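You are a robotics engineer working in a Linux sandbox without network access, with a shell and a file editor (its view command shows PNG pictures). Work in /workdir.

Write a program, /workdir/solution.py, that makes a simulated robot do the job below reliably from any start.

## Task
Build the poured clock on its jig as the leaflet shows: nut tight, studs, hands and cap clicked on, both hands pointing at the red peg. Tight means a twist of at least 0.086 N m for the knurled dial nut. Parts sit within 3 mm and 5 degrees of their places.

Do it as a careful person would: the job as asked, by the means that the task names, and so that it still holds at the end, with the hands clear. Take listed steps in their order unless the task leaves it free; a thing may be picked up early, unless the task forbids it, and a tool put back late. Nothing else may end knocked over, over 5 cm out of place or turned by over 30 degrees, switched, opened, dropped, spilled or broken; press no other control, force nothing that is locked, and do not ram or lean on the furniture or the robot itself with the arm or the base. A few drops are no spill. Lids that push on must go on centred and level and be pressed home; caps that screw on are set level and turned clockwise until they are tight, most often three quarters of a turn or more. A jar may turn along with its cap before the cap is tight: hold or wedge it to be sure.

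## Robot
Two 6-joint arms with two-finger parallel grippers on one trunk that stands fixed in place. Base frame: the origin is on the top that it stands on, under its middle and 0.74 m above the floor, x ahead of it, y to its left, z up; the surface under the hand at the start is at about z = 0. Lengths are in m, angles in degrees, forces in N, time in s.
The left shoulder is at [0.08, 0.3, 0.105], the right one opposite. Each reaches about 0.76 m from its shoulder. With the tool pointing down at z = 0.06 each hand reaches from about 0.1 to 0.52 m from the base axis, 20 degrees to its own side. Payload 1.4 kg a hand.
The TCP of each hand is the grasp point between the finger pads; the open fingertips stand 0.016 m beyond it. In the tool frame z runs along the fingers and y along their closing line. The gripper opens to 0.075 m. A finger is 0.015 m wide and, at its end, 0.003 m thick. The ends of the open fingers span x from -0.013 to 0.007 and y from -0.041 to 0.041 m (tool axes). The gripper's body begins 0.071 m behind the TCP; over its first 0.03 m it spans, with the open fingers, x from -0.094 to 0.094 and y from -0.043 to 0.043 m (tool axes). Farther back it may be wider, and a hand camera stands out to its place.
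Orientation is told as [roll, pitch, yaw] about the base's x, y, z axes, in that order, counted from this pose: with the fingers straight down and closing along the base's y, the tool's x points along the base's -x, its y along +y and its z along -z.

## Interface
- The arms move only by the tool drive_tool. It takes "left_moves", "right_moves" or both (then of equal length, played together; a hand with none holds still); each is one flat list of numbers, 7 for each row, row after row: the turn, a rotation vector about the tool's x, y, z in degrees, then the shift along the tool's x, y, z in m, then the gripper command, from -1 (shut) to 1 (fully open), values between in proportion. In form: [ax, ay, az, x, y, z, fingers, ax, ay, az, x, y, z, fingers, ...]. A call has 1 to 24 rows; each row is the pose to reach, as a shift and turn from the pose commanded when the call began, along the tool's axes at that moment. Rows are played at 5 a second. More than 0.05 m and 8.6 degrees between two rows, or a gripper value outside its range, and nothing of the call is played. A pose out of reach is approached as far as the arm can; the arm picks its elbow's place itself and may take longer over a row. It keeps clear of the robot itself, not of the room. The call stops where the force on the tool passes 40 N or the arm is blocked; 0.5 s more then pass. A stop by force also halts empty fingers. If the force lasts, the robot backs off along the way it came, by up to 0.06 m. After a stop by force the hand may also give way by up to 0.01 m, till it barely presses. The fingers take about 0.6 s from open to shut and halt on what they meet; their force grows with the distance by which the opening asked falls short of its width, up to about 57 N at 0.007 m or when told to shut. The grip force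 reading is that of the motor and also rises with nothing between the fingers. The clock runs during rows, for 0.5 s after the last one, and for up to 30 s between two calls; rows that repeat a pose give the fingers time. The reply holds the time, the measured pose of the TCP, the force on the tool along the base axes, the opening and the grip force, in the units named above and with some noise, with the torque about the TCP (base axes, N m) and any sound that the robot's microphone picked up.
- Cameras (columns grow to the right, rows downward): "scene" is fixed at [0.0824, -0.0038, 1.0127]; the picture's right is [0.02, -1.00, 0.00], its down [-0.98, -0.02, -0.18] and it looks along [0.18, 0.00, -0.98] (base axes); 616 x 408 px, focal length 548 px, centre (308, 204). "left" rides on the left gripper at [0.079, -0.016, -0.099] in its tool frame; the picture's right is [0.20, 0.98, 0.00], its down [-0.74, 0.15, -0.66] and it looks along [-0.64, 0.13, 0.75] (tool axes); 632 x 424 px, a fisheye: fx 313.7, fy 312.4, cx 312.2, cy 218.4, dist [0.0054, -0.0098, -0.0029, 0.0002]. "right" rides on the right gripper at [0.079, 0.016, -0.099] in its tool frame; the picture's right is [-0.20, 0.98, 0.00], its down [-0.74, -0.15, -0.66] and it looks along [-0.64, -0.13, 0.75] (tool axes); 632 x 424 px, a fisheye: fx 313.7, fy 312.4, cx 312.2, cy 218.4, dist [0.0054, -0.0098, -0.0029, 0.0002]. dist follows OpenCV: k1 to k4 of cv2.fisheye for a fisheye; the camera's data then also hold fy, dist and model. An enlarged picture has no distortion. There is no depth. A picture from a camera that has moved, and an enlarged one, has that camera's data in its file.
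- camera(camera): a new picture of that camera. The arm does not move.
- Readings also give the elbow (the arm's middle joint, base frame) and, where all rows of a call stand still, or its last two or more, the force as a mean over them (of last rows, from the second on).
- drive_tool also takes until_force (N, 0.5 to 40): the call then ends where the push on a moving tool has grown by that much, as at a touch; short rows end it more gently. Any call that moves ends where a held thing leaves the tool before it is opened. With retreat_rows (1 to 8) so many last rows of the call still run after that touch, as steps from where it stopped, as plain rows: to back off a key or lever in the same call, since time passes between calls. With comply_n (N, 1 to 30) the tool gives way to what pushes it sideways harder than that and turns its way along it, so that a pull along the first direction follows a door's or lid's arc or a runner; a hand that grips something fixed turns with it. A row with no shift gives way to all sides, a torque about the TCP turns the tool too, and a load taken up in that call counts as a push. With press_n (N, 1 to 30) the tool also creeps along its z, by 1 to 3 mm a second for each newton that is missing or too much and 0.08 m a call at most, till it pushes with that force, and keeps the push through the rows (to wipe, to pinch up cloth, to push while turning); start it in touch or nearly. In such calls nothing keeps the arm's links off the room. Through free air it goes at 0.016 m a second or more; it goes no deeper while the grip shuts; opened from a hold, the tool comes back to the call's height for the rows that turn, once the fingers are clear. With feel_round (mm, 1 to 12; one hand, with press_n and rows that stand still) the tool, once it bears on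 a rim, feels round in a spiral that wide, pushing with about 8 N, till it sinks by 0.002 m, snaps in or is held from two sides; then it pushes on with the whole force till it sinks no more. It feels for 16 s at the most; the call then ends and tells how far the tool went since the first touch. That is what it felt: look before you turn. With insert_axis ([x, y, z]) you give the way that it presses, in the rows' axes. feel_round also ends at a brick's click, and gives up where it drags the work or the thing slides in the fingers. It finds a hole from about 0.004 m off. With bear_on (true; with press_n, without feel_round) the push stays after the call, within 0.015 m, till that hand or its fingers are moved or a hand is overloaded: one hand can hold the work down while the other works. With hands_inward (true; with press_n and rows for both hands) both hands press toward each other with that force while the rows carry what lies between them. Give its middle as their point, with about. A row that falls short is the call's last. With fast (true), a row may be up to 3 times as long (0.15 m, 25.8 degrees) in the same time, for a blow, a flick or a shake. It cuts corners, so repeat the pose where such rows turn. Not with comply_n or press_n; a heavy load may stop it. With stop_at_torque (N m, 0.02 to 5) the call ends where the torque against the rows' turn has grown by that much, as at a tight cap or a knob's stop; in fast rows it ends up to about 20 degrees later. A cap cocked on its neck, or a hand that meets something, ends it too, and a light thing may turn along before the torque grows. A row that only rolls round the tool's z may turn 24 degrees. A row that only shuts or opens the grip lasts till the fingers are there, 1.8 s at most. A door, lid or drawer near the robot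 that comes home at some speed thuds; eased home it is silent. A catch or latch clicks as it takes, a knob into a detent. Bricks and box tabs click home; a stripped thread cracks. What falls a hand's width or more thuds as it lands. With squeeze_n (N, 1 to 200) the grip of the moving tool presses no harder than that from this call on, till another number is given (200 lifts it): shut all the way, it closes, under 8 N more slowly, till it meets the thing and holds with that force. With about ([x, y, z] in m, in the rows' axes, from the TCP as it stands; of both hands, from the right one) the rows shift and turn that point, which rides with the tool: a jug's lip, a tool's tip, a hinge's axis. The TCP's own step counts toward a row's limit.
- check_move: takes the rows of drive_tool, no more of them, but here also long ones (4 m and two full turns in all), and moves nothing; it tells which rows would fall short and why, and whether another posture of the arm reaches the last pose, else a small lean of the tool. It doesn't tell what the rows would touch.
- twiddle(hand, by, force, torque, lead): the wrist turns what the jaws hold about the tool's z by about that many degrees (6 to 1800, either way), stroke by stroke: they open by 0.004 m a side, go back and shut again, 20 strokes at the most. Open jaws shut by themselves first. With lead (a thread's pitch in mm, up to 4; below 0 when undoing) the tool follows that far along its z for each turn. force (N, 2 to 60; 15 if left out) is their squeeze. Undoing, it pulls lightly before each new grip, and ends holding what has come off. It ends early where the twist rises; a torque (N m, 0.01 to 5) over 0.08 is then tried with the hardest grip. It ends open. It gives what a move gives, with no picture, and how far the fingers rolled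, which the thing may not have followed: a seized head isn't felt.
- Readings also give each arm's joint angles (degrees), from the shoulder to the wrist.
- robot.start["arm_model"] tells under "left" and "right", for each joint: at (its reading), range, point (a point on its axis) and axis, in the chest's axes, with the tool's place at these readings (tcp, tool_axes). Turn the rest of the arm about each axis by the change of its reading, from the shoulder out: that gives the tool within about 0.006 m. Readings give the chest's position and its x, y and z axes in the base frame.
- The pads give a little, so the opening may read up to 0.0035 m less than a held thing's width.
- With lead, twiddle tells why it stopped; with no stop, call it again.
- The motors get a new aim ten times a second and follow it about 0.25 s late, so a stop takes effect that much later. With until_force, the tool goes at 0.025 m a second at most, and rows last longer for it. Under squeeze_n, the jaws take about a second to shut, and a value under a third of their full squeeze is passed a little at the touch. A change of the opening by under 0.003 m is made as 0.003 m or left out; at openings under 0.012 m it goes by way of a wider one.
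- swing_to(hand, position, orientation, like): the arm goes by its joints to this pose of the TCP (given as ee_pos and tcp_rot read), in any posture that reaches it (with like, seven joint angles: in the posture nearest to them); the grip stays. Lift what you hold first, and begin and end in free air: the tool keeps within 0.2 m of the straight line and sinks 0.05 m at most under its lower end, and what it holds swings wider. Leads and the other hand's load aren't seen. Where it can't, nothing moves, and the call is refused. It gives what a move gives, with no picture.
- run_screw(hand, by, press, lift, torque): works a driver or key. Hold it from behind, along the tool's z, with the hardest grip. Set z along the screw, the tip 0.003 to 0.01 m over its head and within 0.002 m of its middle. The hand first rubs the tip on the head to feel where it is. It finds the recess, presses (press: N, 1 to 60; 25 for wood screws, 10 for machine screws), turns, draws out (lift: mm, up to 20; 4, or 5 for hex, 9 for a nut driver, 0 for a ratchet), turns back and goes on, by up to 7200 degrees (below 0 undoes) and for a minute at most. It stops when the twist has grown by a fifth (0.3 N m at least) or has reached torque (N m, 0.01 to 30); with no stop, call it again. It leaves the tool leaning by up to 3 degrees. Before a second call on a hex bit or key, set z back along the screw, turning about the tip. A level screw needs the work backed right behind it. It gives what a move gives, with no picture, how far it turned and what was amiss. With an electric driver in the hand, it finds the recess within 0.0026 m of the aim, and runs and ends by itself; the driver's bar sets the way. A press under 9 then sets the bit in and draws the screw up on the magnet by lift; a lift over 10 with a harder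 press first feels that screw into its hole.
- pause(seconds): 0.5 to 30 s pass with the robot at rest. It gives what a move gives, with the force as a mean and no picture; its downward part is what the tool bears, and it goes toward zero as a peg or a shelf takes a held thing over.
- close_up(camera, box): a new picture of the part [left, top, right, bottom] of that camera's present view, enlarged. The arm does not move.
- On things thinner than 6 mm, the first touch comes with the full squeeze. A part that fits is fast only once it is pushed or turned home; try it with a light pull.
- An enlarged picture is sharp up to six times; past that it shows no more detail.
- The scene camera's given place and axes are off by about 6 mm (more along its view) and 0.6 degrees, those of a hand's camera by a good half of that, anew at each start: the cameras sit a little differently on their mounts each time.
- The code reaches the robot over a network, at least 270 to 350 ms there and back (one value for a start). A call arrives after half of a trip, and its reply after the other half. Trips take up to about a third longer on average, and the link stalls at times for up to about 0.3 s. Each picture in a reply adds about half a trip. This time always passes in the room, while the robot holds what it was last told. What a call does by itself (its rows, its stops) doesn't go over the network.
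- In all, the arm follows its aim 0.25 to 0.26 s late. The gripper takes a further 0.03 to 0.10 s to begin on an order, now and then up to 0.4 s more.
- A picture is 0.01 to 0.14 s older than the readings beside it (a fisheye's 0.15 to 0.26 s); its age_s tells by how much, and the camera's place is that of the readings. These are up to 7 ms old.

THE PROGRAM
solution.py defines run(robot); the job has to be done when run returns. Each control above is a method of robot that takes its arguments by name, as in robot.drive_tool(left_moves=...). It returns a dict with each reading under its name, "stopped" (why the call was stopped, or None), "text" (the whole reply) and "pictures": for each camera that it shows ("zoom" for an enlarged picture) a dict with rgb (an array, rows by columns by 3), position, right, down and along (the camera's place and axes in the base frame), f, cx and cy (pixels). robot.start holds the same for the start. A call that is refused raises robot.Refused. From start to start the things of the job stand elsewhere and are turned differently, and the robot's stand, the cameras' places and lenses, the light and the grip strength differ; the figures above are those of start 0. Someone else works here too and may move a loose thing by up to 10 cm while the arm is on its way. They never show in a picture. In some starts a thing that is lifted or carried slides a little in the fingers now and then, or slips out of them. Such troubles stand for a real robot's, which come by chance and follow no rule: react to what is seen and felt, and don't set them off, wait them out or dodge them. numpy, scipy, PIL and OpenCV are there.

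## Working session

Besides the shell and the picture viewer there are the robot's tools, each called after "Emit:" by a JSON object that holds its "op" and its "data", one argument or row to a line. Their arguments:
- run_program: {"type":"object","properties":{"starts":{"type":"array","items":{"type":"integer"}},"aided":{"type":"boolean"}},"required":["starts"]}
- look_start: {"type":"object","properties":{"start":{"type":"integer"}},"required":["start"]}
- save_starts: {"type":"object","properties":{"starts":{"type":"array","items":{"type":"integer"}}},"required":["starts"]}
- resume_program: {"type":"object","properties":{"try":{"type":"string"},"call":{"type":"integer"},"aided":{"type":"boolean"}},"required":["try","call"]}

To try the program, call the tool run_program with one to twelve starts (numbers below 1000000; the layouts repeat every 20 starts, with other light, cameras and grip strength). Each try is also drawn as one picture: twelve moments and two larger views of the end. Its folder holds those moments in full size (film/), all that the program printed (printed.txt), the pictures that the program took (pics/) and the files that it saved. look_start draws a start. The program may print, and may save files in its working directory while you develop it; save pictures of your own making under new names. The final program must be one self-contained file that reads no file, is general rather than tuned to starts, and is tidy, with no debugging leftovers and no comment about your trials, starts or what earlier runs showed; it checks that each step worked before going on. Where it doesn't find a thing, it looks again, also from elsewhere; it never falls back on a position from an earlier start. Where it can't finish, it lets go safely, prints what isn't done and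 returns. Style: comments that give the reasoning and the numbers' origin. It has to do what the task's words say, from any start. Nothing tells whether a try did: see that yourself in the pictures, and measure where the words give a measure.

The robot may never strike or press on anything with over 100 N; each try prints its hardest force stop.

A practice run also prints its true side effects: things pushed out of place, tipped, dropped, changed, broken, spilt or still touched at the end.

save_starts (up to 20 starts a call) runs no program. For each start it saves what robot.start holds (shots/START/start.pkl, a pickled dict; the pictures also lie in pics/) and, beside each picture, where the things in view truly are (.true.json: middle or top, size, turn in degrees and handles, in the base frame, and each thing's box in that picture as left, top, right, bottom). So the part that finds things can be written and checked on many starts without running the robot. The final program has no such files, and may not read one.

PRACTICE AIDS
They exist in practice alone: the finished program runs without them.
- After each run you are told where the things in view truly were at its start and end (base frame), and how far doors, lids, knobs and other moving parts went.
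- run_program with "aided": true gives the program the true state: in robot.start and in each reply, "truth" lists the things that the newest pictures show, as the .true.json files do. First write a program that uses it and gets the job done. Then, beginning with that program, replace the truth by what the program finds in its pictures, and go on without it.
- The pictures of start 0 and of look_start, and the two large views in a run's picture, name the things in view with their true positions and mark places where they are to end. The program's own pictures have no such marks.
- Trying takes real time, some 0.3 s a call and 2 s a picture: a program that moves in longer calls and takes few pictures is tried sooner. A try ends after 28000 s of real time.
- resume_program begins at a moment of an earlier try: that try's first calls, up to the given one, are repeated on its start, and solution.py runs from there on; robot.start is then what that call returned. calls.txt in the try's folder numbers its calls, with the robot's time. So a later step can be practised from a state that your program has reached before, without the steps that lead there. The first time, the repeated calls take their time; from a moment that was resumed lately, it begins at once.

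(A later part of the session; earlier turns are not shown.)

Emit:
{"op": "run_program", "data": {
  "starts": [0,1,2,3,4,5,7,9,10,11]
}}

```text
start 0: the program ran to its end; ended at 210 s after 66 calls; force stops 0; side effects: none; picture: runs/023_start0/film.png
truly, at the start (base frame, m): clock jig middle [0.312, -0.003, 0.023], turned -90.0 degrees; clock movement middle [0.385, -0.183, 0.036], turned -146.0 degrees; rubber washer middle [0.308, -0.25, 0.018], turned -89.0 degrees; poured clock face middle [0.302, 0.239, 0.034], turned -92.0 degrees; knurled dial nut middle [0.255, -0.336, 0.013], turned -89.0 degrees; hour stud middle [0.247, -0.156, 0.02], turned -89.0 degrees; hour stud middle [0.247, -0.198, 0.02], turned -89.0 degrees; hour stud middle [0.248, -0.24, 0.02], turned -89.0 degrees; hour stud middle [0.275, -0.307, 0.016], turned -120.0 degrees; short hour hand middle [0.392, -0.248, 0.02], turned -89.0 degrees; long minute hand middle [0.379, -0.303, 0.02], turned -89.0 degrees; centre cap middle [0.346, -0.339, 0.014], turned 39.0 degrees; clock parts board middle [0.328, -0.249, 0.011], turned -89.0 degrees; clock face board middle [0.302, 0.239, 0.016], turned -92.0 degrees; purple t-shirt middle [0.568, 0.397, 0.035], its own corners (two of the hem, then the upper outer ends) [[0.649, 0.392, 0.002], [0.573, 0.374, 0.001], [0.552, 0.495, 0.001], [0.629, 0.324, 0.003]], the middle of its top edge [0.476, 0.45, 0.002], 17% lying open; pair of blue shorts middle [0.583, -0.434, 0.034], its own corners (two of the hem, then the upper outer ends) [[0.629, -0.444, 0.001], [0.62, -0.315, 0.001], [0.516, -0.316, 0.006], [0.49, -0.464, 0.002]], the middle of its top edge [0.563, -0.358, 0.001], 18% lying open
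truly, at the end (base frame, m): clock jig middle [0.312, -0.003, 0.023], turned -90.0 degrees; clock movement middle [0.385, -0.183, 0.036], turned -146.0 degrees; rubber washer middle [0.308, -0.25, 0.018], turned -89.0 degrees; poured clock face middle [0.302, 0.239, 0.034], turned -92.0 degrees; knurled dial nut middle [0.255, -0.336, 0.013], turned -89.0 degrees; hour stud middle [0.247, -0.156, 0.02], turned -89.0 degrees; hour stud middle [0.247, -0.198, 0.02], turned -89.0 degrees; hour stud middle [0.248, -0.24, 0.02], turned -89.0 degrees; hour stud middle [0.275, -0.307, 0.016], turned -120.0 degrees; short hour hand middle [0.392, -0.248, 0.02], turned -89.0 degrees; long minute hand middle [0.379, -0.303, 0.02], turned -89.0 degrees; centre cap middle [0.346, -0.339, 0.014], turned 39.0 degrees; clock face board middle [0.302, 0.239, 0.016], turned -92.0 degrees; clock parts board middle [0.328, -0.249, 0.011], turned -89.0 degrees; purple t-shirt middle [0.568, 0.397, 0.035], its own corners (two of the hem, then the upper outer ends) [[0.649, 0.392, 0.002], [0.573, 0.374, 0.001], [0.552, 0.495, 0.001], [0.629, 0.324, 0.003]], the middle of its top edge [0.476, 0.45, 0.002], 17% lying open; pair of blue shorts middle [0.583, -0.434, 0.034], its own corners (two of the hem, then the upper outer ends) [[0.629, -0.444, 0.001], [0.62, -0.315, 0.001], [0.516, -0.316, 0.006], [0.49, -0.464, 0.002]], the middle of its top edge [0.563, -0.358, 0.001], 18% lying open

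start 1: the program ran to its end; ended at 210 s after 66 calls; force stops 0; side effects: none; picture: runs/023_start1/film.png
truly, at the start (base frame, m): clock jig middle [0.312, -0.053, 0.023], turned -90.0 degrees; clock movement middle [0.323, -0.222, 0.036], turned -113.0 degrees; rubber washer middle [0.307, -0.303, 0.018], turned -90.0 degrees; poured clock face middle [0.328, 0.25, 0.034], turned -108.0 degrees; knurled dial nut middle [0.249, -0.406, 0.013], turned 7.0 degrees; hour stud middle [0.247, -0.208, 0.02], turned -90.0 degrees; hour stud middle [0.247, -0.25, 0.02], turned -90.0 degrees; hour stud middle [0.152, -0.271, 0.007], turned 89.0 degrees; hour stud middle [0.27, -0.341, 0.016], turned 59.0 degrees; short hour hand middle [0.391, -0.303, 0.02], turned -90.0 degrees; long minute hand middle [0.377, -0.358, 0.02], turned -90.0 degrees; centre cap middle [0.27, -0.443, 0.005], turned -121.0 degrees; clock parts board middle [0.327, -0.303, 0.011], turned -90.0 degrees; clock face board middle [0.328, 0.25, 0.016], turned -108.0 degrees; purple t-shirt middle [0.568, 0.347, 0.035], its own corners (two of the hem, then the upper outer ends) [[0.649, 0.342, 0.002], [0.573, 0.324, 0.001], [0.552, 0.445, 0.001], [0.629, 0.274, 0.003]], the middle of its top edge [0.476, 0.4, 0.002], 17% lying open; pair of blue shorts middle [0.583, -0.484, 0.034], its own corners (two of the hem, then the upper outer ends) [[0.629, -0.494, 0.001], [0.62, -0.365, 0.001], [0.516, -0.366, 0.006], [0.49, -0.514, 0.002]], the middle of its top edge [0.563, -0.408, 0.001], 18% lying open
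truly, at the end (base frame, m): clock jig middle [0.312, -0.053, 0.023], turned -90.0 degrees; clock movement middle [0.323, -0.222, 0.036], turned -113.0 degrees; rubber washer middle [0.307, -0.303, 0.018], turned -90.0 degrees; poured clock face middle [0.328, 0.25, 0.034], turned -108.0 degrees; knurled dial nut middle [0.249, -0.406, 0.013], turned 7.0 degrees; hour stud middle [0.247, -0.208, 0.02], turned -90.0 degrees; hour stud middle [0.247, -0.25, 0.02], turned -90.0 degrees; hour stud middle [0.152, -0.271, 0.007], turned 89.0 degrees; hour stud middle [0.27, -0.341, 0.016], turned 59.0 degrees; short hour hand middle [0.391, -0.303, 0.02], turned -90.0 degrees; long minute hand middle [0.377, -0.358, 0.02], turned -90.0 degrees; centre cap middle [0.27, -0.443, 0.005], turned -121.0 degrees; clock parts board middle [0.327, -0.303, 0.011], turned -90.0 degrees; clock face board middle [0.328, 0.25, 0.016], turned -108.0 degrees; purple t-shirt middle [0.568, 0.347, 0.035], its own corners (two of the hem, then the upper outer ends) [[0.649, 0.342, 0.002], [0.573, 0.324, 0.001], [0.552, 0.445, 0.001], [0.629, 0.274, 0.003]], the middle of its top edge [0.476, 0.4, 0.002], 17% lying open; pair of blue shorts middle [0.583, -0.484, 0.034], its own corners (two of the hem, then the upper outer ends) [[0.629, -0.494, 0.001], [0.62, -0.365, 0.001], [0.516, -0.366, 0.006], [0.49, -0.514, 0.002]], the middle of its top edge [0.563, -0.408, 0.001], 18% lying open

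start 2: the program ran to its end; ended at 206 s after 66 calls; force stops 0; side effects: none; picture: runs/023_start2/film.png
truly, at the start (base frame, m): clock jig middle [0.327, -0.029, 0.023], turned 94.0 degrees; clock movement middle [0.357, -0.171, 0.036], turned -90.0 degrees; rubber washer middle [0.307, -0.253, 0.018], turned -90.0 degrees; poured clock face middle [0.316, 0.258, 0.034], turned -109.0 degrees; knurled dial nut middle [0.234, -0.344, 0.013], turned -153.0 degrees; hour stud middle [0.287, -0.175, 0.016], turned 162.0 degrees; hour stud middle [0.247, -0.2, 0.02], turned -90.0 degrees; hour stud middle [0.269, -0.281, 0.016], turned -32.0 degrees; hour stud middle [0.244, -0.314, 0.016], turned 6.0 degrees; short hour hand middle [0.391, -0.253, 0.02], turned -90.0 degrees; long minute hand middle [0.377, -0.308, 0.02], turned -90.0 degrees; centre cap middle [0.329, -0.409, 0.005], turned -14.0 degrees; clock parts board middle [0.327, -0.253, 0.011], turned -90.0 degrees; clock face board middle [0.316, 0.258, 0.016], turned -109.0 degrees; purple t-shirt middle [0.568, 0.397, 0.035], its own corners (two of the hem, then the upper outer ends) [[0.649, 0.392, 0.002], [0.573, 0.374, 0.001], [0.552, 0.495, 0.001], [0.629, 0.324, 0.003]], the middle of its top edge [0.476, 0.45, 0.002], 17% lying open; pair of blue shorts middle [0.583, -0.434, 0.034], its own corners (two of the hem, then the upper outer ends) [[0.629, -0.444, 0.001], [0.62, -0.315, 0.001], [0.516, -0.316, 0.006], [0.49, -0.464, 0.002]], the middle of its top edge [0.563, -0.358, 0.001], 18% lying open
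truly, at the end (base frame, m): clock jig middle [0.327, -0.029, 0.023], turned 94.0 degrees; clock movement middle [0.332, -0.189, 0.036], turned -94.0 degrees; rubber washer middle [0.307, -0.253, 0.018], turned -90.0 degrees; poured clock face middle [0.316, 0.258, 0.034], turned -109.0 degrees; knurled dial nut middle [0.234, -0.344, 0.013], turned -153.0 degrees; hour stud middle [0.287, -0.175, 0.016], turned 162.0 degrees; hour stud middle [0.247, -0.2, 0.02], turned -90.0 degrees; hour stud middle [0.269, -0.281, 0.016], turned -32.0 degrees; hour stud middle [0.244, -0.314, 0.016], turned 6.0 degrees; short hour hand middle [0.391, -0.253, 0.02], turned -90.0 degrees; long minute hand middle [0.377, -0.308, 0.02], turned -90.0 degrees; centre cap middle [0.329, -0.409, 0.005], turned -14.0 degrees; clock face board middle [0.316, 0.258, 0.016], turned -109.0 degrees; clock parts board middle [0.327, -0.253, 0.011], turned -90.0 degrees; purple t-shirt middle [0.568, 0.397, 0.035], its own corners (two of the hem, then the upper outer ends) [[0.649, 0.392, 0.002], [0.573, 0.374, 0.001], [0.552, 0.495, 0.001], [0.629, 0.324, 0.003]], the middle of its top edge [0.476, 0.45, 0.002], 17% lying open; pair of blue shorts middle [0.583, -0.434, 0.034], its own corners (two of the hem, then the upper outer ends) [[0.629, -0.444, 0.001], [0.62, -0.315, 0.001], [0.516, -0.316, 0.006], [0.49, -0.464, 0.002]], the middle of its top edge [0.563, -0.358, 0.001], 18% lying open

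start 3: the program ran to its end; ended at 204 s after 66 calls; force stops 0; side effects: none; picture: runs/023_start3/film.png
truly, at the start (base frame, m): clock jig middle [0.312, -0.003, 0.023], turned -90.0 degrees; clock movement middle [0.256, -0.409, 0.032], turned 171.0 degrees; rubber washer middle [0.307, -0.253, 0.018], turned -90.0 degrees; poured clock face middle [0.301, 0.237, 0.034], turned -102.0 degrees; knurled dial nut middle [0.252, -0.338, 0.013], turned -90.0 degrees; hour stud middle [0.285, -0.175, 0.016], turned -2.0 degrees; hour stud middle [0.247, -0.2, 0.02], turned -90.0 degrees; hour stud middle [0.247, -0.242, 0.02], turned -90.0 degrees; hour stud middle [0.247, -0.284, 0.02], turned -90.0 degrees; short hour hand middle [0.391, -0.253, 0.02], turned -90.0 degrees; long minute hand middle [0.377, -0.308, 0.02], turned -90.0 degrees; centre cap middle [0.318, -0.417, 0.006], turned 6.0 degrees; clock parts board middle [0.327, -0.253, 0.011], turned -90.0 degrees; clock face board middle [0.301, 0.237, 0.016], turned -102.0 degrees; purple t-shirt middle [0.568, 0.397, 0.035], its own corners (two of the hem, then the upper outer ends) [[0.649, 0.392, 0.002], [0.573, 0.374, 0.001], [0.552, 0.495, 0.001], [0.629, 0.324, 0.003]], the middle of its top edge [0.476, 0.45, 0.002], 17% lying open; pair of blue shorts middle [0.583, -0.434, 0.034], its own corners (two of the hem, then the upper outer ends) [[0.629, -0.444, 0.001], [0.62, -0.315, 0.001], [0.516, -0.316, 0.006], [0.49, -0.464, 0.002]], the middle of its top edge [0.563, -0.358, 0.001], 18% lying open
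truly, at the end (base frame, m): clock jig middle [0.312, -0.003, 0.023], turned -90.0 degrees; clock movement middle [0.256, -0.409, 0.032], turned 171.0 degrees; rubber washer middle [0.307, -0.253, 0.018], turned -90.0 degrees; poured clock face middle [0.301, 0.237, 0.034], turned -102.0 degrees; knurled dial nut middle [0.252, -0.338, 0.013], turned -90.0 degrees; hour stud middle [0.285, -0.175, 0.016], turned -2.0 degrees; hour stud middle [0.247, -0.2, 0.02], turned -90.0 degrees; hour stud middle [0.247, -0.242, 0.02], turned -90.0 degrees; hour stud middle [0.247, -0.284, 0.02], turned -90.0 degrees; short hour hand middle [0.391, -0.253, 0.02], turned -90.0 degrees; long minute hand middle [0.377, -0.308, 0.02], turned -90.0 degrees; centre cap middle [0.318, -0.417, 0.006], turned 6.0 degrees; clock parts board middle [0.327, -0.253, 0.011], turned -90.0 degrees; clock face board middle [0.301, 0.237, 0.016], turned -102.0 degrees; purple t-shirt middle [0.568, 0.397, 0.035], its own corners (two of the hem, then the upper outer ends) [[0.649, 0.392, 0.002], [0.573, 0.374, 0.001], [0.552, 0.495, 0.001], [0.629, 0.324, 0.003]], the middle of its top edge [0.476, 0.45, 0.002], 17% lying open; pair of blue shorts middle [0.583, -0.434, 0.034], its own corners (two of the hem, then the upper outer ends) [[0.629, -0.444, 0.001], [0.62, -0.315, 0.001], [0.516, -0.316, 0.006], [0.49, -0.464, 0.002]], the middle of its top edge [0.563, -0.358, 0.001], 18% lying open

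start 4: the program ran to its end; ended at 209 s after 66 calls; force stops 0; side effects: none; picture: runs/023_start4/film.png
truly, at the start (base frame, m): clock jig middle [0.262, 0.097, 0.023], turned -90.0 degrees; clock movement middle [0.336, -0.074, 0.036], turned -82.0 degrees; rubber washer middle [0.257, -0.153, 0.018], turned -90.0 degrees; poured clock face middle [0.261, 0.364, 0.034], turned -113.0 degrees; knurled dial nut middle [0.202, -0.238, 0.013], turned -90.0 degrees; hour stud middle [0.119, -0.049, 0.007], turned -98.0 degrees; hour stud middle [0.221, -0.111, 0.016], turned -95.0 degrees; hour stud middle [0.197, -0.142, 0.02], turned -90.0 degrees; hour stud middle [0.205, -0.216, 0.016], turned -2.0 degrees; short hour hand middle [0.341, -0.153, 0.02], turned -90.0 degrees; long minute hand middle [0.327, -0.208, 0.02], turned -90.0 degrees; centre cap middle [0.266, -0.316, 0.005], turned -65.0 degrees; pair of blue shorts middle [0.533, -0.334, 0.034], its own corners (two of the hem, then the upper outer ends) [[0.579, -0.344, 0.001], [0.57, -0.215, 0.001], [0.466, -0.216, 0.006], [0.44, -0.364, 0.002]], the middle of its top edge [0.513, -0.258, 0.001], 18% lying open; clock face board middle [0.261, 0.364, 0.016], turned -113.0 degrees; clock leaflet middle [0.529, 0.126, 0.133], turned -93.0 degrees; clock parts board middle [0.277, -0.153, 0.011], turned -90.0 degrees
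truly, at the end (base frame, m): clock jig middle [0.262, 0.097, 0.023], turned -90.0 degrees; clock movement middle [0.336, -0.074, 0.036], turned -82.0 degrees; rubber washer middle [0.257, -0.153, 0.018], turned -90.0 degrees; poured clock face middle [0.261, 0.364, 0.034], turned -113.0 degrees; knurled dial nut middle [0.202, -0.238, 0.013], turned -90.0 degrees; hour stud middle [0.119, -0.049, 0.007], turned -98.0 degrees; hour stud middle [0.221, -0.111, 0.016], turned -95.0 degrees; hour stud middle [0.197, -0.142, 0.02], turned -90.0 degrees; hour stud middle [0.205, -0.216, 0.016], turned -2.0 degrees; short hour hand middle [0.341, -0.153, 0.02], turned -90.0 degrees; long minute hand middle [0.327, -0.208, 0.02], turned -90.0 degrees; centre cap middle [0.266, -0.316, 0.005], turned -65.0 degrees; clock face board middle [0.261, 0.364, 0.016], turned -113.0 degrees; clock parts board middle [0.277, -0.153, 0.011], turned -90.0 degrees; purple t-shirt middle [0.518, 0.497, 0.035], its own corners (two of the hem, then the upper outer ends) [[0.599, 0.492, 0.002], [0.523, 0.474, 0.001], [0.502, 0.595, 0.001], [0.579, 0.424, 0.003]], the middle of its top edge [0.426, 0.55, 0.002], 17% lying open; pair of blue shorts middle [0.533, -0.334, 0.034], its own corners (two of the hem, then the upper outer ends) [[0.579, -0.344, 0.001], [0.57, -0.215, 0.001], [0.466, -0.216, 0.006], [0.44, -0.364, 0.002]], the middle of its top edge [0.513, -0.258, 0.001], 18% lying open

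start 5: the program ran to its end; ended at 209 s after 66 calls; force stops 0; side effects: none; picture: runs/023_start5/film.png
truly, at the start (base frame, m): clock jig middle [0.312, -0.053, 0.023], turned -90.0 degrees; clock movement middle [0.319, -0.225, 0.036], turned -2.0 degrees; rubber washer middle [0.312, -0.306, 0.018], turned -93.0 degrees; poured clock face middle [0.327, 0.168, 0.034], turned -85.0 degrees; knurled dial nut middle [0.253, -0.388, 0.013], turned -93.0 degrees; hour stud middle [0.256, -0.208, 0.02], turned -93.0 degrees; hour stud middle [0.254, -0.25, 0.02], turned -93.0 degrees; hour stud middle [0.252, -0.292, 0.02], turned -93.0 degrees; hour stud middle [0.294, -0.368, 0.016], turned -75.0 degrees; short hour hand middle [0.396, -0.309, 0.02], turned -93.0 degrees; long minute hand middle [0.38, -0.364, 0.02], turned -93.0 degrees; centre cap middle [0.308, -0.4, 0.014], turned -93.0 degrees; clock parts board middle [0.332, -0.306, 0.011], turned -93.0 degrees; clock face board middle [0.327, 0.168, 0.016], turned -85.0 degrees; purple t-shirt middle [0.568, 0.347, 0.035], its own corners (two of the hem, then the upper outer ends) [[0.649, 0.342, 0.002], [0.573, 0.324, 0.001], [0.552, 0.445, 0.001], [0.629, 0.274, 0.003]], the middle of its top edge [0.476, 0.4, 0.002], 17% lying open; pair of blue shorts middle [0.583, -0.484, 0.034], its own corners (two of the hem, then the upper outer ends) [[0.629, -0.494, 0.001], [0.62, -0.365, 0.001], [0.516, -0.366, 0.006], [0.49, -0.514, 0.002]], the middle of its top edge [0.563, -0.408, 0.001], 18% lying open
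truly, at the end (base frame, m): clock jig middle [0.312, -0.053, 0.023], turned -90.0 degrees; clock movement middle [0.319, -0.225, 0.036], turned -2.0 degrees; rubber washer middle [0.312, -0.306, 0.018], turned -93.0 degrees; poured clock face middle [0.327, 0.168, 0.034], turned -85.0 degrees; knurled dial nut middle [0.253, -0.388, 0.013], turned -93.0 degrees; hour stud middle [0.256, -0.208, 0.02], turned -93.0 degrees; hour stud middle [0.254, -0.25, 0.02], turned -93.0 degrees; hour stud middle [0.252, -0.292, 0.02], turned -93.0 degrees; hour stud middle [0.294, -0.368, 0.016], turned -75.0 degrees; short hour hand middle [0.396, -0.309, 0.02], turned -93.0 degrees; long minute hand middle [0.38, -0.364, 0.02], turned -93.0 degrees; centre cap middle [0.308, -0.4, 0.014], turned -93.0 degrees; clock parts board middle [0.332, -0.306, 0.011], turned -93.0 degrees; clock face board middle [0.327, 0.168, 0.016], turned -85.0 degrees; purple t-shirt middle [0.568, 0.347, 0.035], its own corners (two of the hem, then the upper outer ends) [[0.649, 0.342, 0.002], [0.573, 0.324, 0.001], [0.552, 0.445, 0.001], [0.629, 0.274, 0.003]], the middle of its top edge [0.476, 0.4, 0.002], 17% lying open; pair of blue shorts middle [0.583, -0.484, 0.034], its own corners (two of the hem, then the upper outer ends) [[0.629, -0.494, 0.001], [0.62, -0.365, 0.001], [0.516, -0.366, 0.006], [0.49, -0.514, 0.002]], the middle of its top edge [0.563, -0.408, 0.001], 18% lying open

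start 7: the program ran to its end; ended at 211 s after 66 calls; force stops 0; side effects: none; picture: runs/023_start7/film.png
truly, at the start (base frame, m): clock jig middle [0.273, -0.054, 0.023], turned -108.0 degrees; clock movement middle [0.338, -0.199, 0.036], turned 5.0 degrees; rubber washer middle [0.307, -0.303, 0.018], turned -90.0 degrees; poured clock face middle [0.331, 0.251, 0.034], turned -105.0 degrees; knurled dial nut middle [0.252, -0.388, 0.013], turned -90.0 degrees; hour stud middle [0.247, -0.208, 0.02], turned -90.0 degrees; hour stud middle [0.162, -0.245, 0.007], turned 161.0 degrees; hour stud middle [0.247, -0.292, 0.02], turned -90.0 degrees; hour stud middle [0.15, -0.321, 0.007], turned 89.0 degrees; short hour hand middle [0.391, -0.303, 0.02], turned -90.0 degrees; long minute hand middle [0.377, -0.358, 0.02], turned -90.0 degrees; centre cap middle [0.29, -0.418, 0.014], turned 76.0 degrees; clock parts board middle [0.327, -0.303, 0.011], turned -90.0 degrees; clock face board middle [0.331, 0.251, 0.016], turned -105.0 degrees; purple t-shirt middle [0.568, 0.347, 0.035], its own corners (two of the hem, then the upper outer ends) [[0.649, 0.342, 0.002], [0.573, 0.324, 0.001], [0.552, 0.445, 0.001], [0.629, 0.274, 0.003]], the middle of its top edge [0.476, 0.4, 0.002], 17% lying open; pair of blue shorts middle [0.583, -0.484, 0.034], its own corners (two of the hem, then the upper outer ends) [[0.629, -0.494, 0.001], [0.62, -0.365, 0.001], [0.516, -0.366, 0.006], [0.49, -0.514, 0.002]], the middle of its top edge [0.563, -0.408, 0.001], 18% lying open
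truly, at the end (base frame, m): clock jig middle [0.273, -0.054, 0.023], turned -108.0 degrees; clock movement middle [0.338, -0.199, 0.036], turned 5.0 degrees; rubber washer middle [0.307, -0.303, 0.018], turned -90.0 degrees; poured clock face middle [0.331, 0.251, 0.034], turned -105.0 degrees; knurled dial nut middle [0.252, -0.388, 0.013], turned -90.0 degrees; hour stud middle [0.247, -0.208, 0.02], turned -90.0 degrees; hour stud middle [0.162, -0.245, 0.007], turned 161.0 degrees; hour stud middle [0.247, -0.292, 0.02], turned -90.0 degrees; hour stud middle [0.15, -0.321, 0.007], turned 89.0 degrees; short hour hand middle [0.391, -0.303, 0.02], turned -90.0 degrees; long minute hand middle [0.377, -0.358, 0.02], turned -90.0 degrees; centre cap middle [0.29, -0.418, 0.014], turned 76.0 degrees; clock parts board middle [0.327, -0.303, 0.011], turned -90.0 degrees; clock face board middle [0.331, 0.251, 0.016], turned -105.0 degrees; purple t-shirt middle [0.568, 0.347, 0.035], its own corners (two of the hem, then the upper outer ends) [[0.649, 0.342, 0.002], [0.573, 0.324, 0.001], [0.552, 0.445, 0.001], [0.629, 0.274, 0.003]], the middle of its top edge [0.476, 0.4, 0.002], 17% lying open; pair of blue shorts middle [0.583, -0.484, 0.034], its own corners (two of the hem, then the upper outer ends) [[0.629, -0.494, 0.001], [0.62, -0.365, 0.001], [0.516, -0.366, 0.006], [0.49, -0.514, 0.002]], the middle of its top edge [0.563, -0.408, 0.001], 18% lying open

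start 9: the program ran to its end; ended at 207 s after 66 calls; force stops 0; side effects: none; picture: runs/023_start9/film.png
truly, at the start (base frame, m): clock jig middle [0.312, -0.003, 0.023], turned -90.0 degrees; clock movement middle [0.375, -0.154, 0.036], turned -73.0 degrees; rubber washer middle [0.307, -0.253, 0.018], turned -90.0 degrees; poured clock face middle [0.287, 0.26, 0.034], turned -77.0 degrees; knurled dial nut middle [0.227, -0.343, 0.013], turned 50.0 degrees; hour stud middle [0.247, -0.158, 0.02], turned -90.0 degrees; hour stud middle [0.247, -0.2, 0.02], turned -90.0 degrees; hour stud middle [0.145, -0.25, 0.007], turned -113.0 degrees; hour stud middle [0.277, -0.303, 0.016], turned -10.0 degrees; short hour hand middle [0.391, -0.253, 0.02], turned -90.0 degrees; long minute hand middle [0.377, -0.308, 0.02], turned -90.0 degrees; centre cap middle [0.32, -0.417, 0.005], turned 150.0 degrees; clock parts board middle [0.327, -0.253, 0.011], turned -90.0 degrees; clock face board middle [0.287, 0.26, 0.016], turned -77.0 degrees; purple t-shirt middle [0.568, 0.397, 0.035], its own corners (two of the hem, then the upper outer ends) [[0.649, 0.392, 0.002], [0.573, 0.374, 0.001], [0.552, 0.495, 0.001], [0.629, 0.324, 0.003]], the middle of its top edge [0.476, 0.45, 0.002], 17% lying open; pair of blue shorts middle [0.583, -0.434, 0.034], its own corners (two of the hem, then the upper outer ends) [[0.629, -0.444, 0.001], [0.62, -0.315, 0.001], [0.516, -0.316, 0.006], [0.49, -0.464, 0.002]], the middle of its top edge [0.563, -0.358, 0.001], 18% lying open
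truly, at the end (base frame, m): clock jig middle [0.312, -0.003, 0.023], turned -90.0 degrees; clock movement middle [0.375, -0.154, 0.036], turned -73.0 degrees; rubber washer middle [0.307, -0.253, 0.018], turned -90.0 degrees; poured clock face middle [0.287, 0.26, 0.034], turned -77.0 degrees; knurled dial nut middle [0.227, -0.343, 0.013], turned 50.0 degrees; hour stud middle [0.247, -0.158, 0.02], turned -90.0 degrees; hour stud middle [0.247, -0.2, 0.02], turned -90.0 degrees; hour stud middle [0.145, -0.25, 0.007], turned -113.0 degrees; hour stud middle [0.277, -0.303, 0.016], turned -10.0 degrees; short hour hand middle [0.391, -0.253, 0.02], turned -90.0 degrees; long minute hand middle [0.377, -0.308, 0.02], turned -90.0 degrees; centre cap middle [0.32, -0.417, 0.005], turned 150.0 degrees; clock face board middle [0.287, 0.26, 0.016], turned -77.0 degrees; clock parts board middle [0.327, -0.253, 0.011], turned -90.0 degrees; purple t-shirt middle [0.568, 0.397, 0.035], its own corners (two of the hem, then the upper outer ends) [[0.649, 0.392, 0.002], [0.573, 0.374, 0.001], [0.552, 0.495, 0.001], [0.629, 0.324, 0.003]], the middle of its top edge [0.476, 0.45, 0.002], 17% lying open; pair of blue shorts middle [0.583, -0.434, 0.034], its own corners (two of the hem, then the upper outer ends) [[0.629, -0.444, 0.001], [0.62, -0.315, 0.001], [0.516, -0.316, 0.006], [0.49, -0.464, 0.002]], the middle of its top edge [0.563, -0.358, 0.001], 18% lying open

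start 10: the program ran to its end; ended at 205 s after 66 calls; force stops 0; side effects: none; picture: runs/023_start10/film.png
truly, at the start (base frame, m): clock jig middle [0.289, 0.0, 0.023], turned -171.0 degrees; clock movement middle [0.342, -0.167, 0.036], turned -76.0 degrees; rubber washer middle [0.306, -0.264, 0.018], turned -94.0 degrees; poured clock face middle [0.314, 0.256, 0.034], turned -107.0 degrees; knurled dial nut middle [0.26, -0.346, 0.013], turned -130.0 degrees; hour stud middle [0.253, -0.165, 0.02], turned -94.0 degrees; hour stud middle [0.175, -0.192, 0.007], turned 97.0 degrees; hour stud middle [0.247, -0.249, 0.02], turned -94.0 degrees; hour stud middle [0.244, -0.291, 0.02], turned -94.0 degrees; short hour hand middle [0.391, -0.27, 0.02], turned -94.0 degrees; long minute hand middle [0.373, -0.324, 0.02], turned -94.0 degrees; centre cap middle [0.333, -0.392, 0.014], turned 82.0 degrees; clock face board middle [0.314, 0.256, 0.016], turned -107.0 degrees; clock parts board middle [0.326, -0.265, 0.011], turned -94.0 degrees; purple t-shirt middle [0.568, 0.397, 0.035], its own corners (two of the hem, then the upper outer ends) [[0.649, 0.392, 0.002], [0.573, 0.374, 0.001], [0.552, 0.495, 0.001], [0.629, 0.324, 0.003]], the middle of its top edge [0.476, 0.45, 0.002], 17% lying open; pair of blue shorts middle [0.583, -0.434, 0.034], its own corners (two of the hem, then the upper outer ends) [[0.629, -0.444, 0.001], [0.62, -0.315, 0.001], [0.516, -0.316, 0.006], [0.49, -0.464, 0.002]], the middle of its top edge [0.563, -0.358, 0.001], 18% lying open
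truly, at the end (base frame, m): clock jig middle [0.289, 0.0, 0.023], turned -171.0 degrees; clock movement middle [0.342, -0.167, 0.036], turned -76.0 degrees; rubber washer middle [0.306, -0.264, 0.018], turned -94.0 degrees; poured clock face middle [0.314, 0.256, 0.034], turned -107.0 degrees; knurled dial nut middle [0.26, -0.346, 0.013], turned -130.0 degrees; hour stud middle [0.175, -0.192, 0.007], turned 97.0 degrees; hour stud middle [0.247, -0.249, 0.02], turned -94.0 degrees; hour stud middle [0.244, -0.291, 0.02], turned -94.0 degrees; short hour hand middle [0.391, -0.27, 0.02], turned -94.0 degrees; long minute hand middle [0.373, -0.324, 0.02], turned -94.0 degrees; centre cap middle [0.333, -0.392, 0.014], turned 82.0 degrees; clock face board middle [0.314, 0.256, 0.016], turned -107.0 degrees; clock parts board middle [0.326, -0.265, 0.011], turned -94.0 degrees; purple t-shirt middle [0.568, 0.397, 0.035], its own corners (two of the hem, then the upper outer ends) [[0.649, 0.392, 0.002], [0.573, 0.374, 0.001], [0.552, 0.495, 0.001], [0.629, 0.324, 0.003]], the middle of its top edge [0.476, 0.45, 0.002], 17% lying open; pair of blue shorts middle [0.583, -0.434, 0.034], its own corners (two of the hem, then the upper outer ends) [[0.629, -0.444, 0.001], [0.62, -0.315, 0.001], [0.516, -0.316, 0.006], [0.49, -0.464, 0.002]], the middle of its top edge [0.563, -0.358, 0.001], 18% lying open

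start 11: the program ran to its end; ended at 212 s after 66 calls; force stops 0; side effects: none; picture: runs/023_start11/film.png
truly, at the start (base frame, m): clock jig middle [0.312, 0.047, 0.023], turned -90.0 degrees; clock movement middle [0.373, -0.124, 0.036], turned -96.0 degrees; rubber washer middle [0.314, -0.201, 0.018], turned -96.0 degrees; poured clock face middle [0.332, 0.333, 0.034], turned -86.0 degrees; knurled dial nut middle [0.261, -0.299, 0.013], turned 21.0 degrees; hour stud middle [0.304, -0.125, 0.016], turned 174.0 degrees; hour stud middle [0.26, -0.142, 0.02], turned -96.0 degrees; hour stud middle [0.298, -0.176, 0.016], turned -88.0 degrees; hour stud middle [0.227, -0.242, 0.016], turned -8.0 degrees; short hour hand middle [0.398, -0.21, 0.02], turned -96.0 degrees; long minute hand middle [0.378, -0.263, 0.02], turned -96.0 degrees; centre cap middle [0.328, -0.326, 0.014], turned -140.0 degrees; clock face board middle [0.332, 0.333, 0.016], turned -86.0 degrees; clock parts board middle [0.334, -0.203, 0.011], turned -96.0 degrees; pair of blue shorts middle [0.583, -0.384, 0.034], its own corners (two of the hem, then the upper outer ends) [[0.629, -0.394, 0.001], [0.62, -0.265, 0.001], [0.516, -0.266, 0.006], [0.49, -0.414, 0.002]], the middle of its top edge [0.563, -0.308, 0.001], 18% lying open; purple t-shirt middle [0.568, 0.447, 0.035], its own corners (two of the hem, then the upper outer ends) [[0.649, 0.442, 0.002], [0.573, 0.424, 0.001], [0.552, 0.545, 0.001], [0.629, 0.374, 0.003]], the middle of its top edge [0.476, 0.5, 0.002], 17% lying open
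truly, at the end (base frame, m): clock jig middle [0.312, 0.047, 0.023], turned -90.0 degrees; clock movement middle [0.373, -0.124, 0.036], turned -96.0 degrees; rubber washer middle [0.314, -0.201, 0.018], turned -96.0 degrees; poured clock face middle [0.332, 0.333, 0.034], turned -86.0 degrees; knurled dial nut middle [0.261, -0.299, 0.013], turned 21.0 degrees; hour stud middle [0.304, -0.125, 0.016], turned 174.0 degrees; hour stud middle [0.26, -0.142, 0.02], turned -96.0 degrees; hour stud middle [0.298, -0.176, 0.016], turned -88.0 degrees; hour stud middle [0.227, -0.242, 0.016], turned -8.0 degrees; short hour hand middle [0.398, -0.21, 0.02], turned -96.0 degrees; long minute hand middle [0.378, -0.263, 0.02], turned -96.0 degrees; centre cap middle [0.328, -0.326, 0.014], turned -140.0 degrees; clock face board middle [0.332, 0.333, 0.016], turned -86.0 degrees; clock parts board middle [0.334, -0.203, 0.011], turned -96.0 degrees; purple t-shirt middle [0.568, 0.447, 0.035], its own corners (two of the hem, then the upper outer ends) [[0.649, 0.442, 0.002], [0.573, 0.424, 0.001], [0.552, 0.545, 0.001], [0.629, 0.374, 0.003]], the middle of its top edge [0.476, 0.5, 0.002], 17% lying open; pair of blue shorts middle [0.583, -0.384, 0.034], its own corners (two of the hem, then the upper outer ends) [[0.629, -0.394, 0.001], [0.62, -0.265, 0.001], [0.516, -0.266, 0.006], [0.49, -0.414, 0.002]], the middle of its top edge [0.563, -0.308, 0.001], 18% lying open
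```

```bash
cd /workdir; for d in $(ls -d runs/023*); do echo $d $(grep -E "bundle|fix" $d/dbg.txt | cut -c1-110 | sed 's/\[[0-9]*\] //'); done
```

```text
runs/023_start0 bundle 1539 6765 table 212 play rms [0.45 0.46 0.54 0.48 0.51 0.34] bundle miss 0.19 right fix 0.82 [ 0.2 0.88 -1.14] left fix 0.94 [-0.73 0.48 -2.38]
runs/023_start1 bundle 1461 6309 table 389 play rms [0.5 0.53 0.54 0.61 0.49 0.56] bundle miss 0.16 right fix 0.97 [ 0.85 -0.68 -1.07] left fix 0.86 [-0.04 -0.56 -1.82]
runs/023_start10 bundle 1547 6733 table 341 play rms [0.51 0.53 0.61 0.52 0.54 0.41] bundle miss 0.16 right fix 0.95 [ 0.87 -0.4 -0.4 ] left fix 0.96 [-0.86 -0.2 -2.33]
runs/023_start11 bundle 1396 6030 table 241 play rms [0.51 0.53 0.43 0.47 0.43 0.39] bundle miss 0.18 right fix 0.90 [-0.4 1.37 -1.11] left fix 0.96 [-0.31 1.16 -2.21]
runs/023_start2 bundle 1613 7009 table 302 play rms [0.45 0.6 0.7 0.45 0.55 0.32] bundle miss 0.17 right fix 0.92 [-1.44 1.13 -0.33] left fix 0.96 [-0.29 1.25 -1.59]
runs/023_start3 bundle 1615 7029 table 328 play rms [0.74 0.66 0.69 0.47 0.58 0.36] bundle miss 0.17 right fix 0.94 [-1.14 -0.2 -0.46] left fix 0.85 [-1.42 0.14 -1.75]
runs/023_start4 bundle 1587 7213 table 252 play rms [0.45 0.6 0.41 0.47 0.46 0.41] bundle miss 0.16 right fix 0.90 [ 0.35 0.15 -1.54] left fix 0.97 [-0.48 0.04 -1.48]
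runs/023_start5 bundle 1726 8016 table 352 play rms [0.51 0.51 0.57 0.62 0.67 0.39] bundle miss 0.17 right fix 0.97 [-0.88 0.85 -0.82] left fix 0.94 [-1.06 0.89 -1.62]
runs/023_start7 bundle 1636 7144 table 425 play rms [0.62 0.6 0.67 0.57 0.38 0.41] bundle miss 0.16 right fix 0.98 [ 0.84 -0.06 -0.47] left fix 0.96 [-1.09 0.16 -1.4 ]
runs/023_start9 bundle 1524 6568 table 276 play rms [0.54 0.6 0.57 0.46 0.53 0.4 ] bundle miss 0.19 right fix 0.88 [ 0.7 0.68 -1.66] left fix 0.96 [-0.17 0.4 -2.13]
```

```bash
cd /workdir && ls && ls src sv runs && wc -l src/*.py *.py && cat build.sh
```

```text
__pycache__
an1.py
ba.pkl
ba.py
ba2.pkl
ba2.py
ba3.py
build.sh
dev.py
dims.py
e10.py
e11.py
e12.py
e13.py
e3.py
e4.py
e5.py
e6.py
e7.py
e8.py
e9.py
ecommon.py
err6.pkl
lg.sh
lib.py
mont.py
pics
runs
sh.py
shots
solution.py
src
st_cap0.pkl
st_face.pkl
st_nut0.pkl
st_nut1.pkl
st_stud2.pkl
st_washer.pkl
start0
sv
t1.py
t2.py
t3.py
t4.py
t5.py
t6.py
t7.py
t8.py
t9.py
tr.py
v
x0.py
runs:
002_start11
003_start6
004_start6
005_start6
006_start6
007_start6
008_start6
009_start6
009_start8
010_start6
011_start6
012_start6
013_start6
014_start6
015_start6
016_start6
017_start6
018_start6
019_start6
020_start6
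021_start6
022_start6
023_start0
023_start1
023_start10
023_start11
023_start2
023_start3
023_start4
023_start5
023_start7
023_start9

src:
a_core.py
b_calib.py
c_arm.py
d_fit.py
e_parts.py
f_survey.py

sv:
0.pkl
1.pkl
10.pkl
11.pkl
2.pkl
3.pkl
4.pkl
5.pkl
7.pkl
9.pkl
   217 src/a_core.py
   154 src/b_calib.py
   196 src/c_arm.py
   230 src/d_fit.py
    41 src/e_parts.py
    39 src/f_survey.py
    25 an1.py
    60 ba.py
    35 ba2.py
    37 ba3.py
    38 dev.py
    29 dims.py
    25 e10.py
    11 e11.py
    17 e12.py
     5 e13.py
    30 e3.py
    33 e4.py
    18 e5.py
    46 e6.py
    15 e7.py
    13 e8.py
    21 e9.py
    65 ecommon.py
    25 lib.py
    16 mont.py
    15 sh.py
   920 solution.py
    22 t1.py
    56 t2.py
    14 t3.py
     9 t4.py
     7 t5.py
    11 t6.py
    14 t7.py
    13 t8.py
     4 t9.py
    17 tr.py
    40 x0.py
  2583 total
#!/bin/bash
# build.sh [extra.py]: dev build; build.sh final: final build
cd /workdir
if [ "$1" = final ]; then python3 mkfinal.py; else cat src/*.py dev.py $1 > solution.py; fi
python3 -m py_compile solution.py
```

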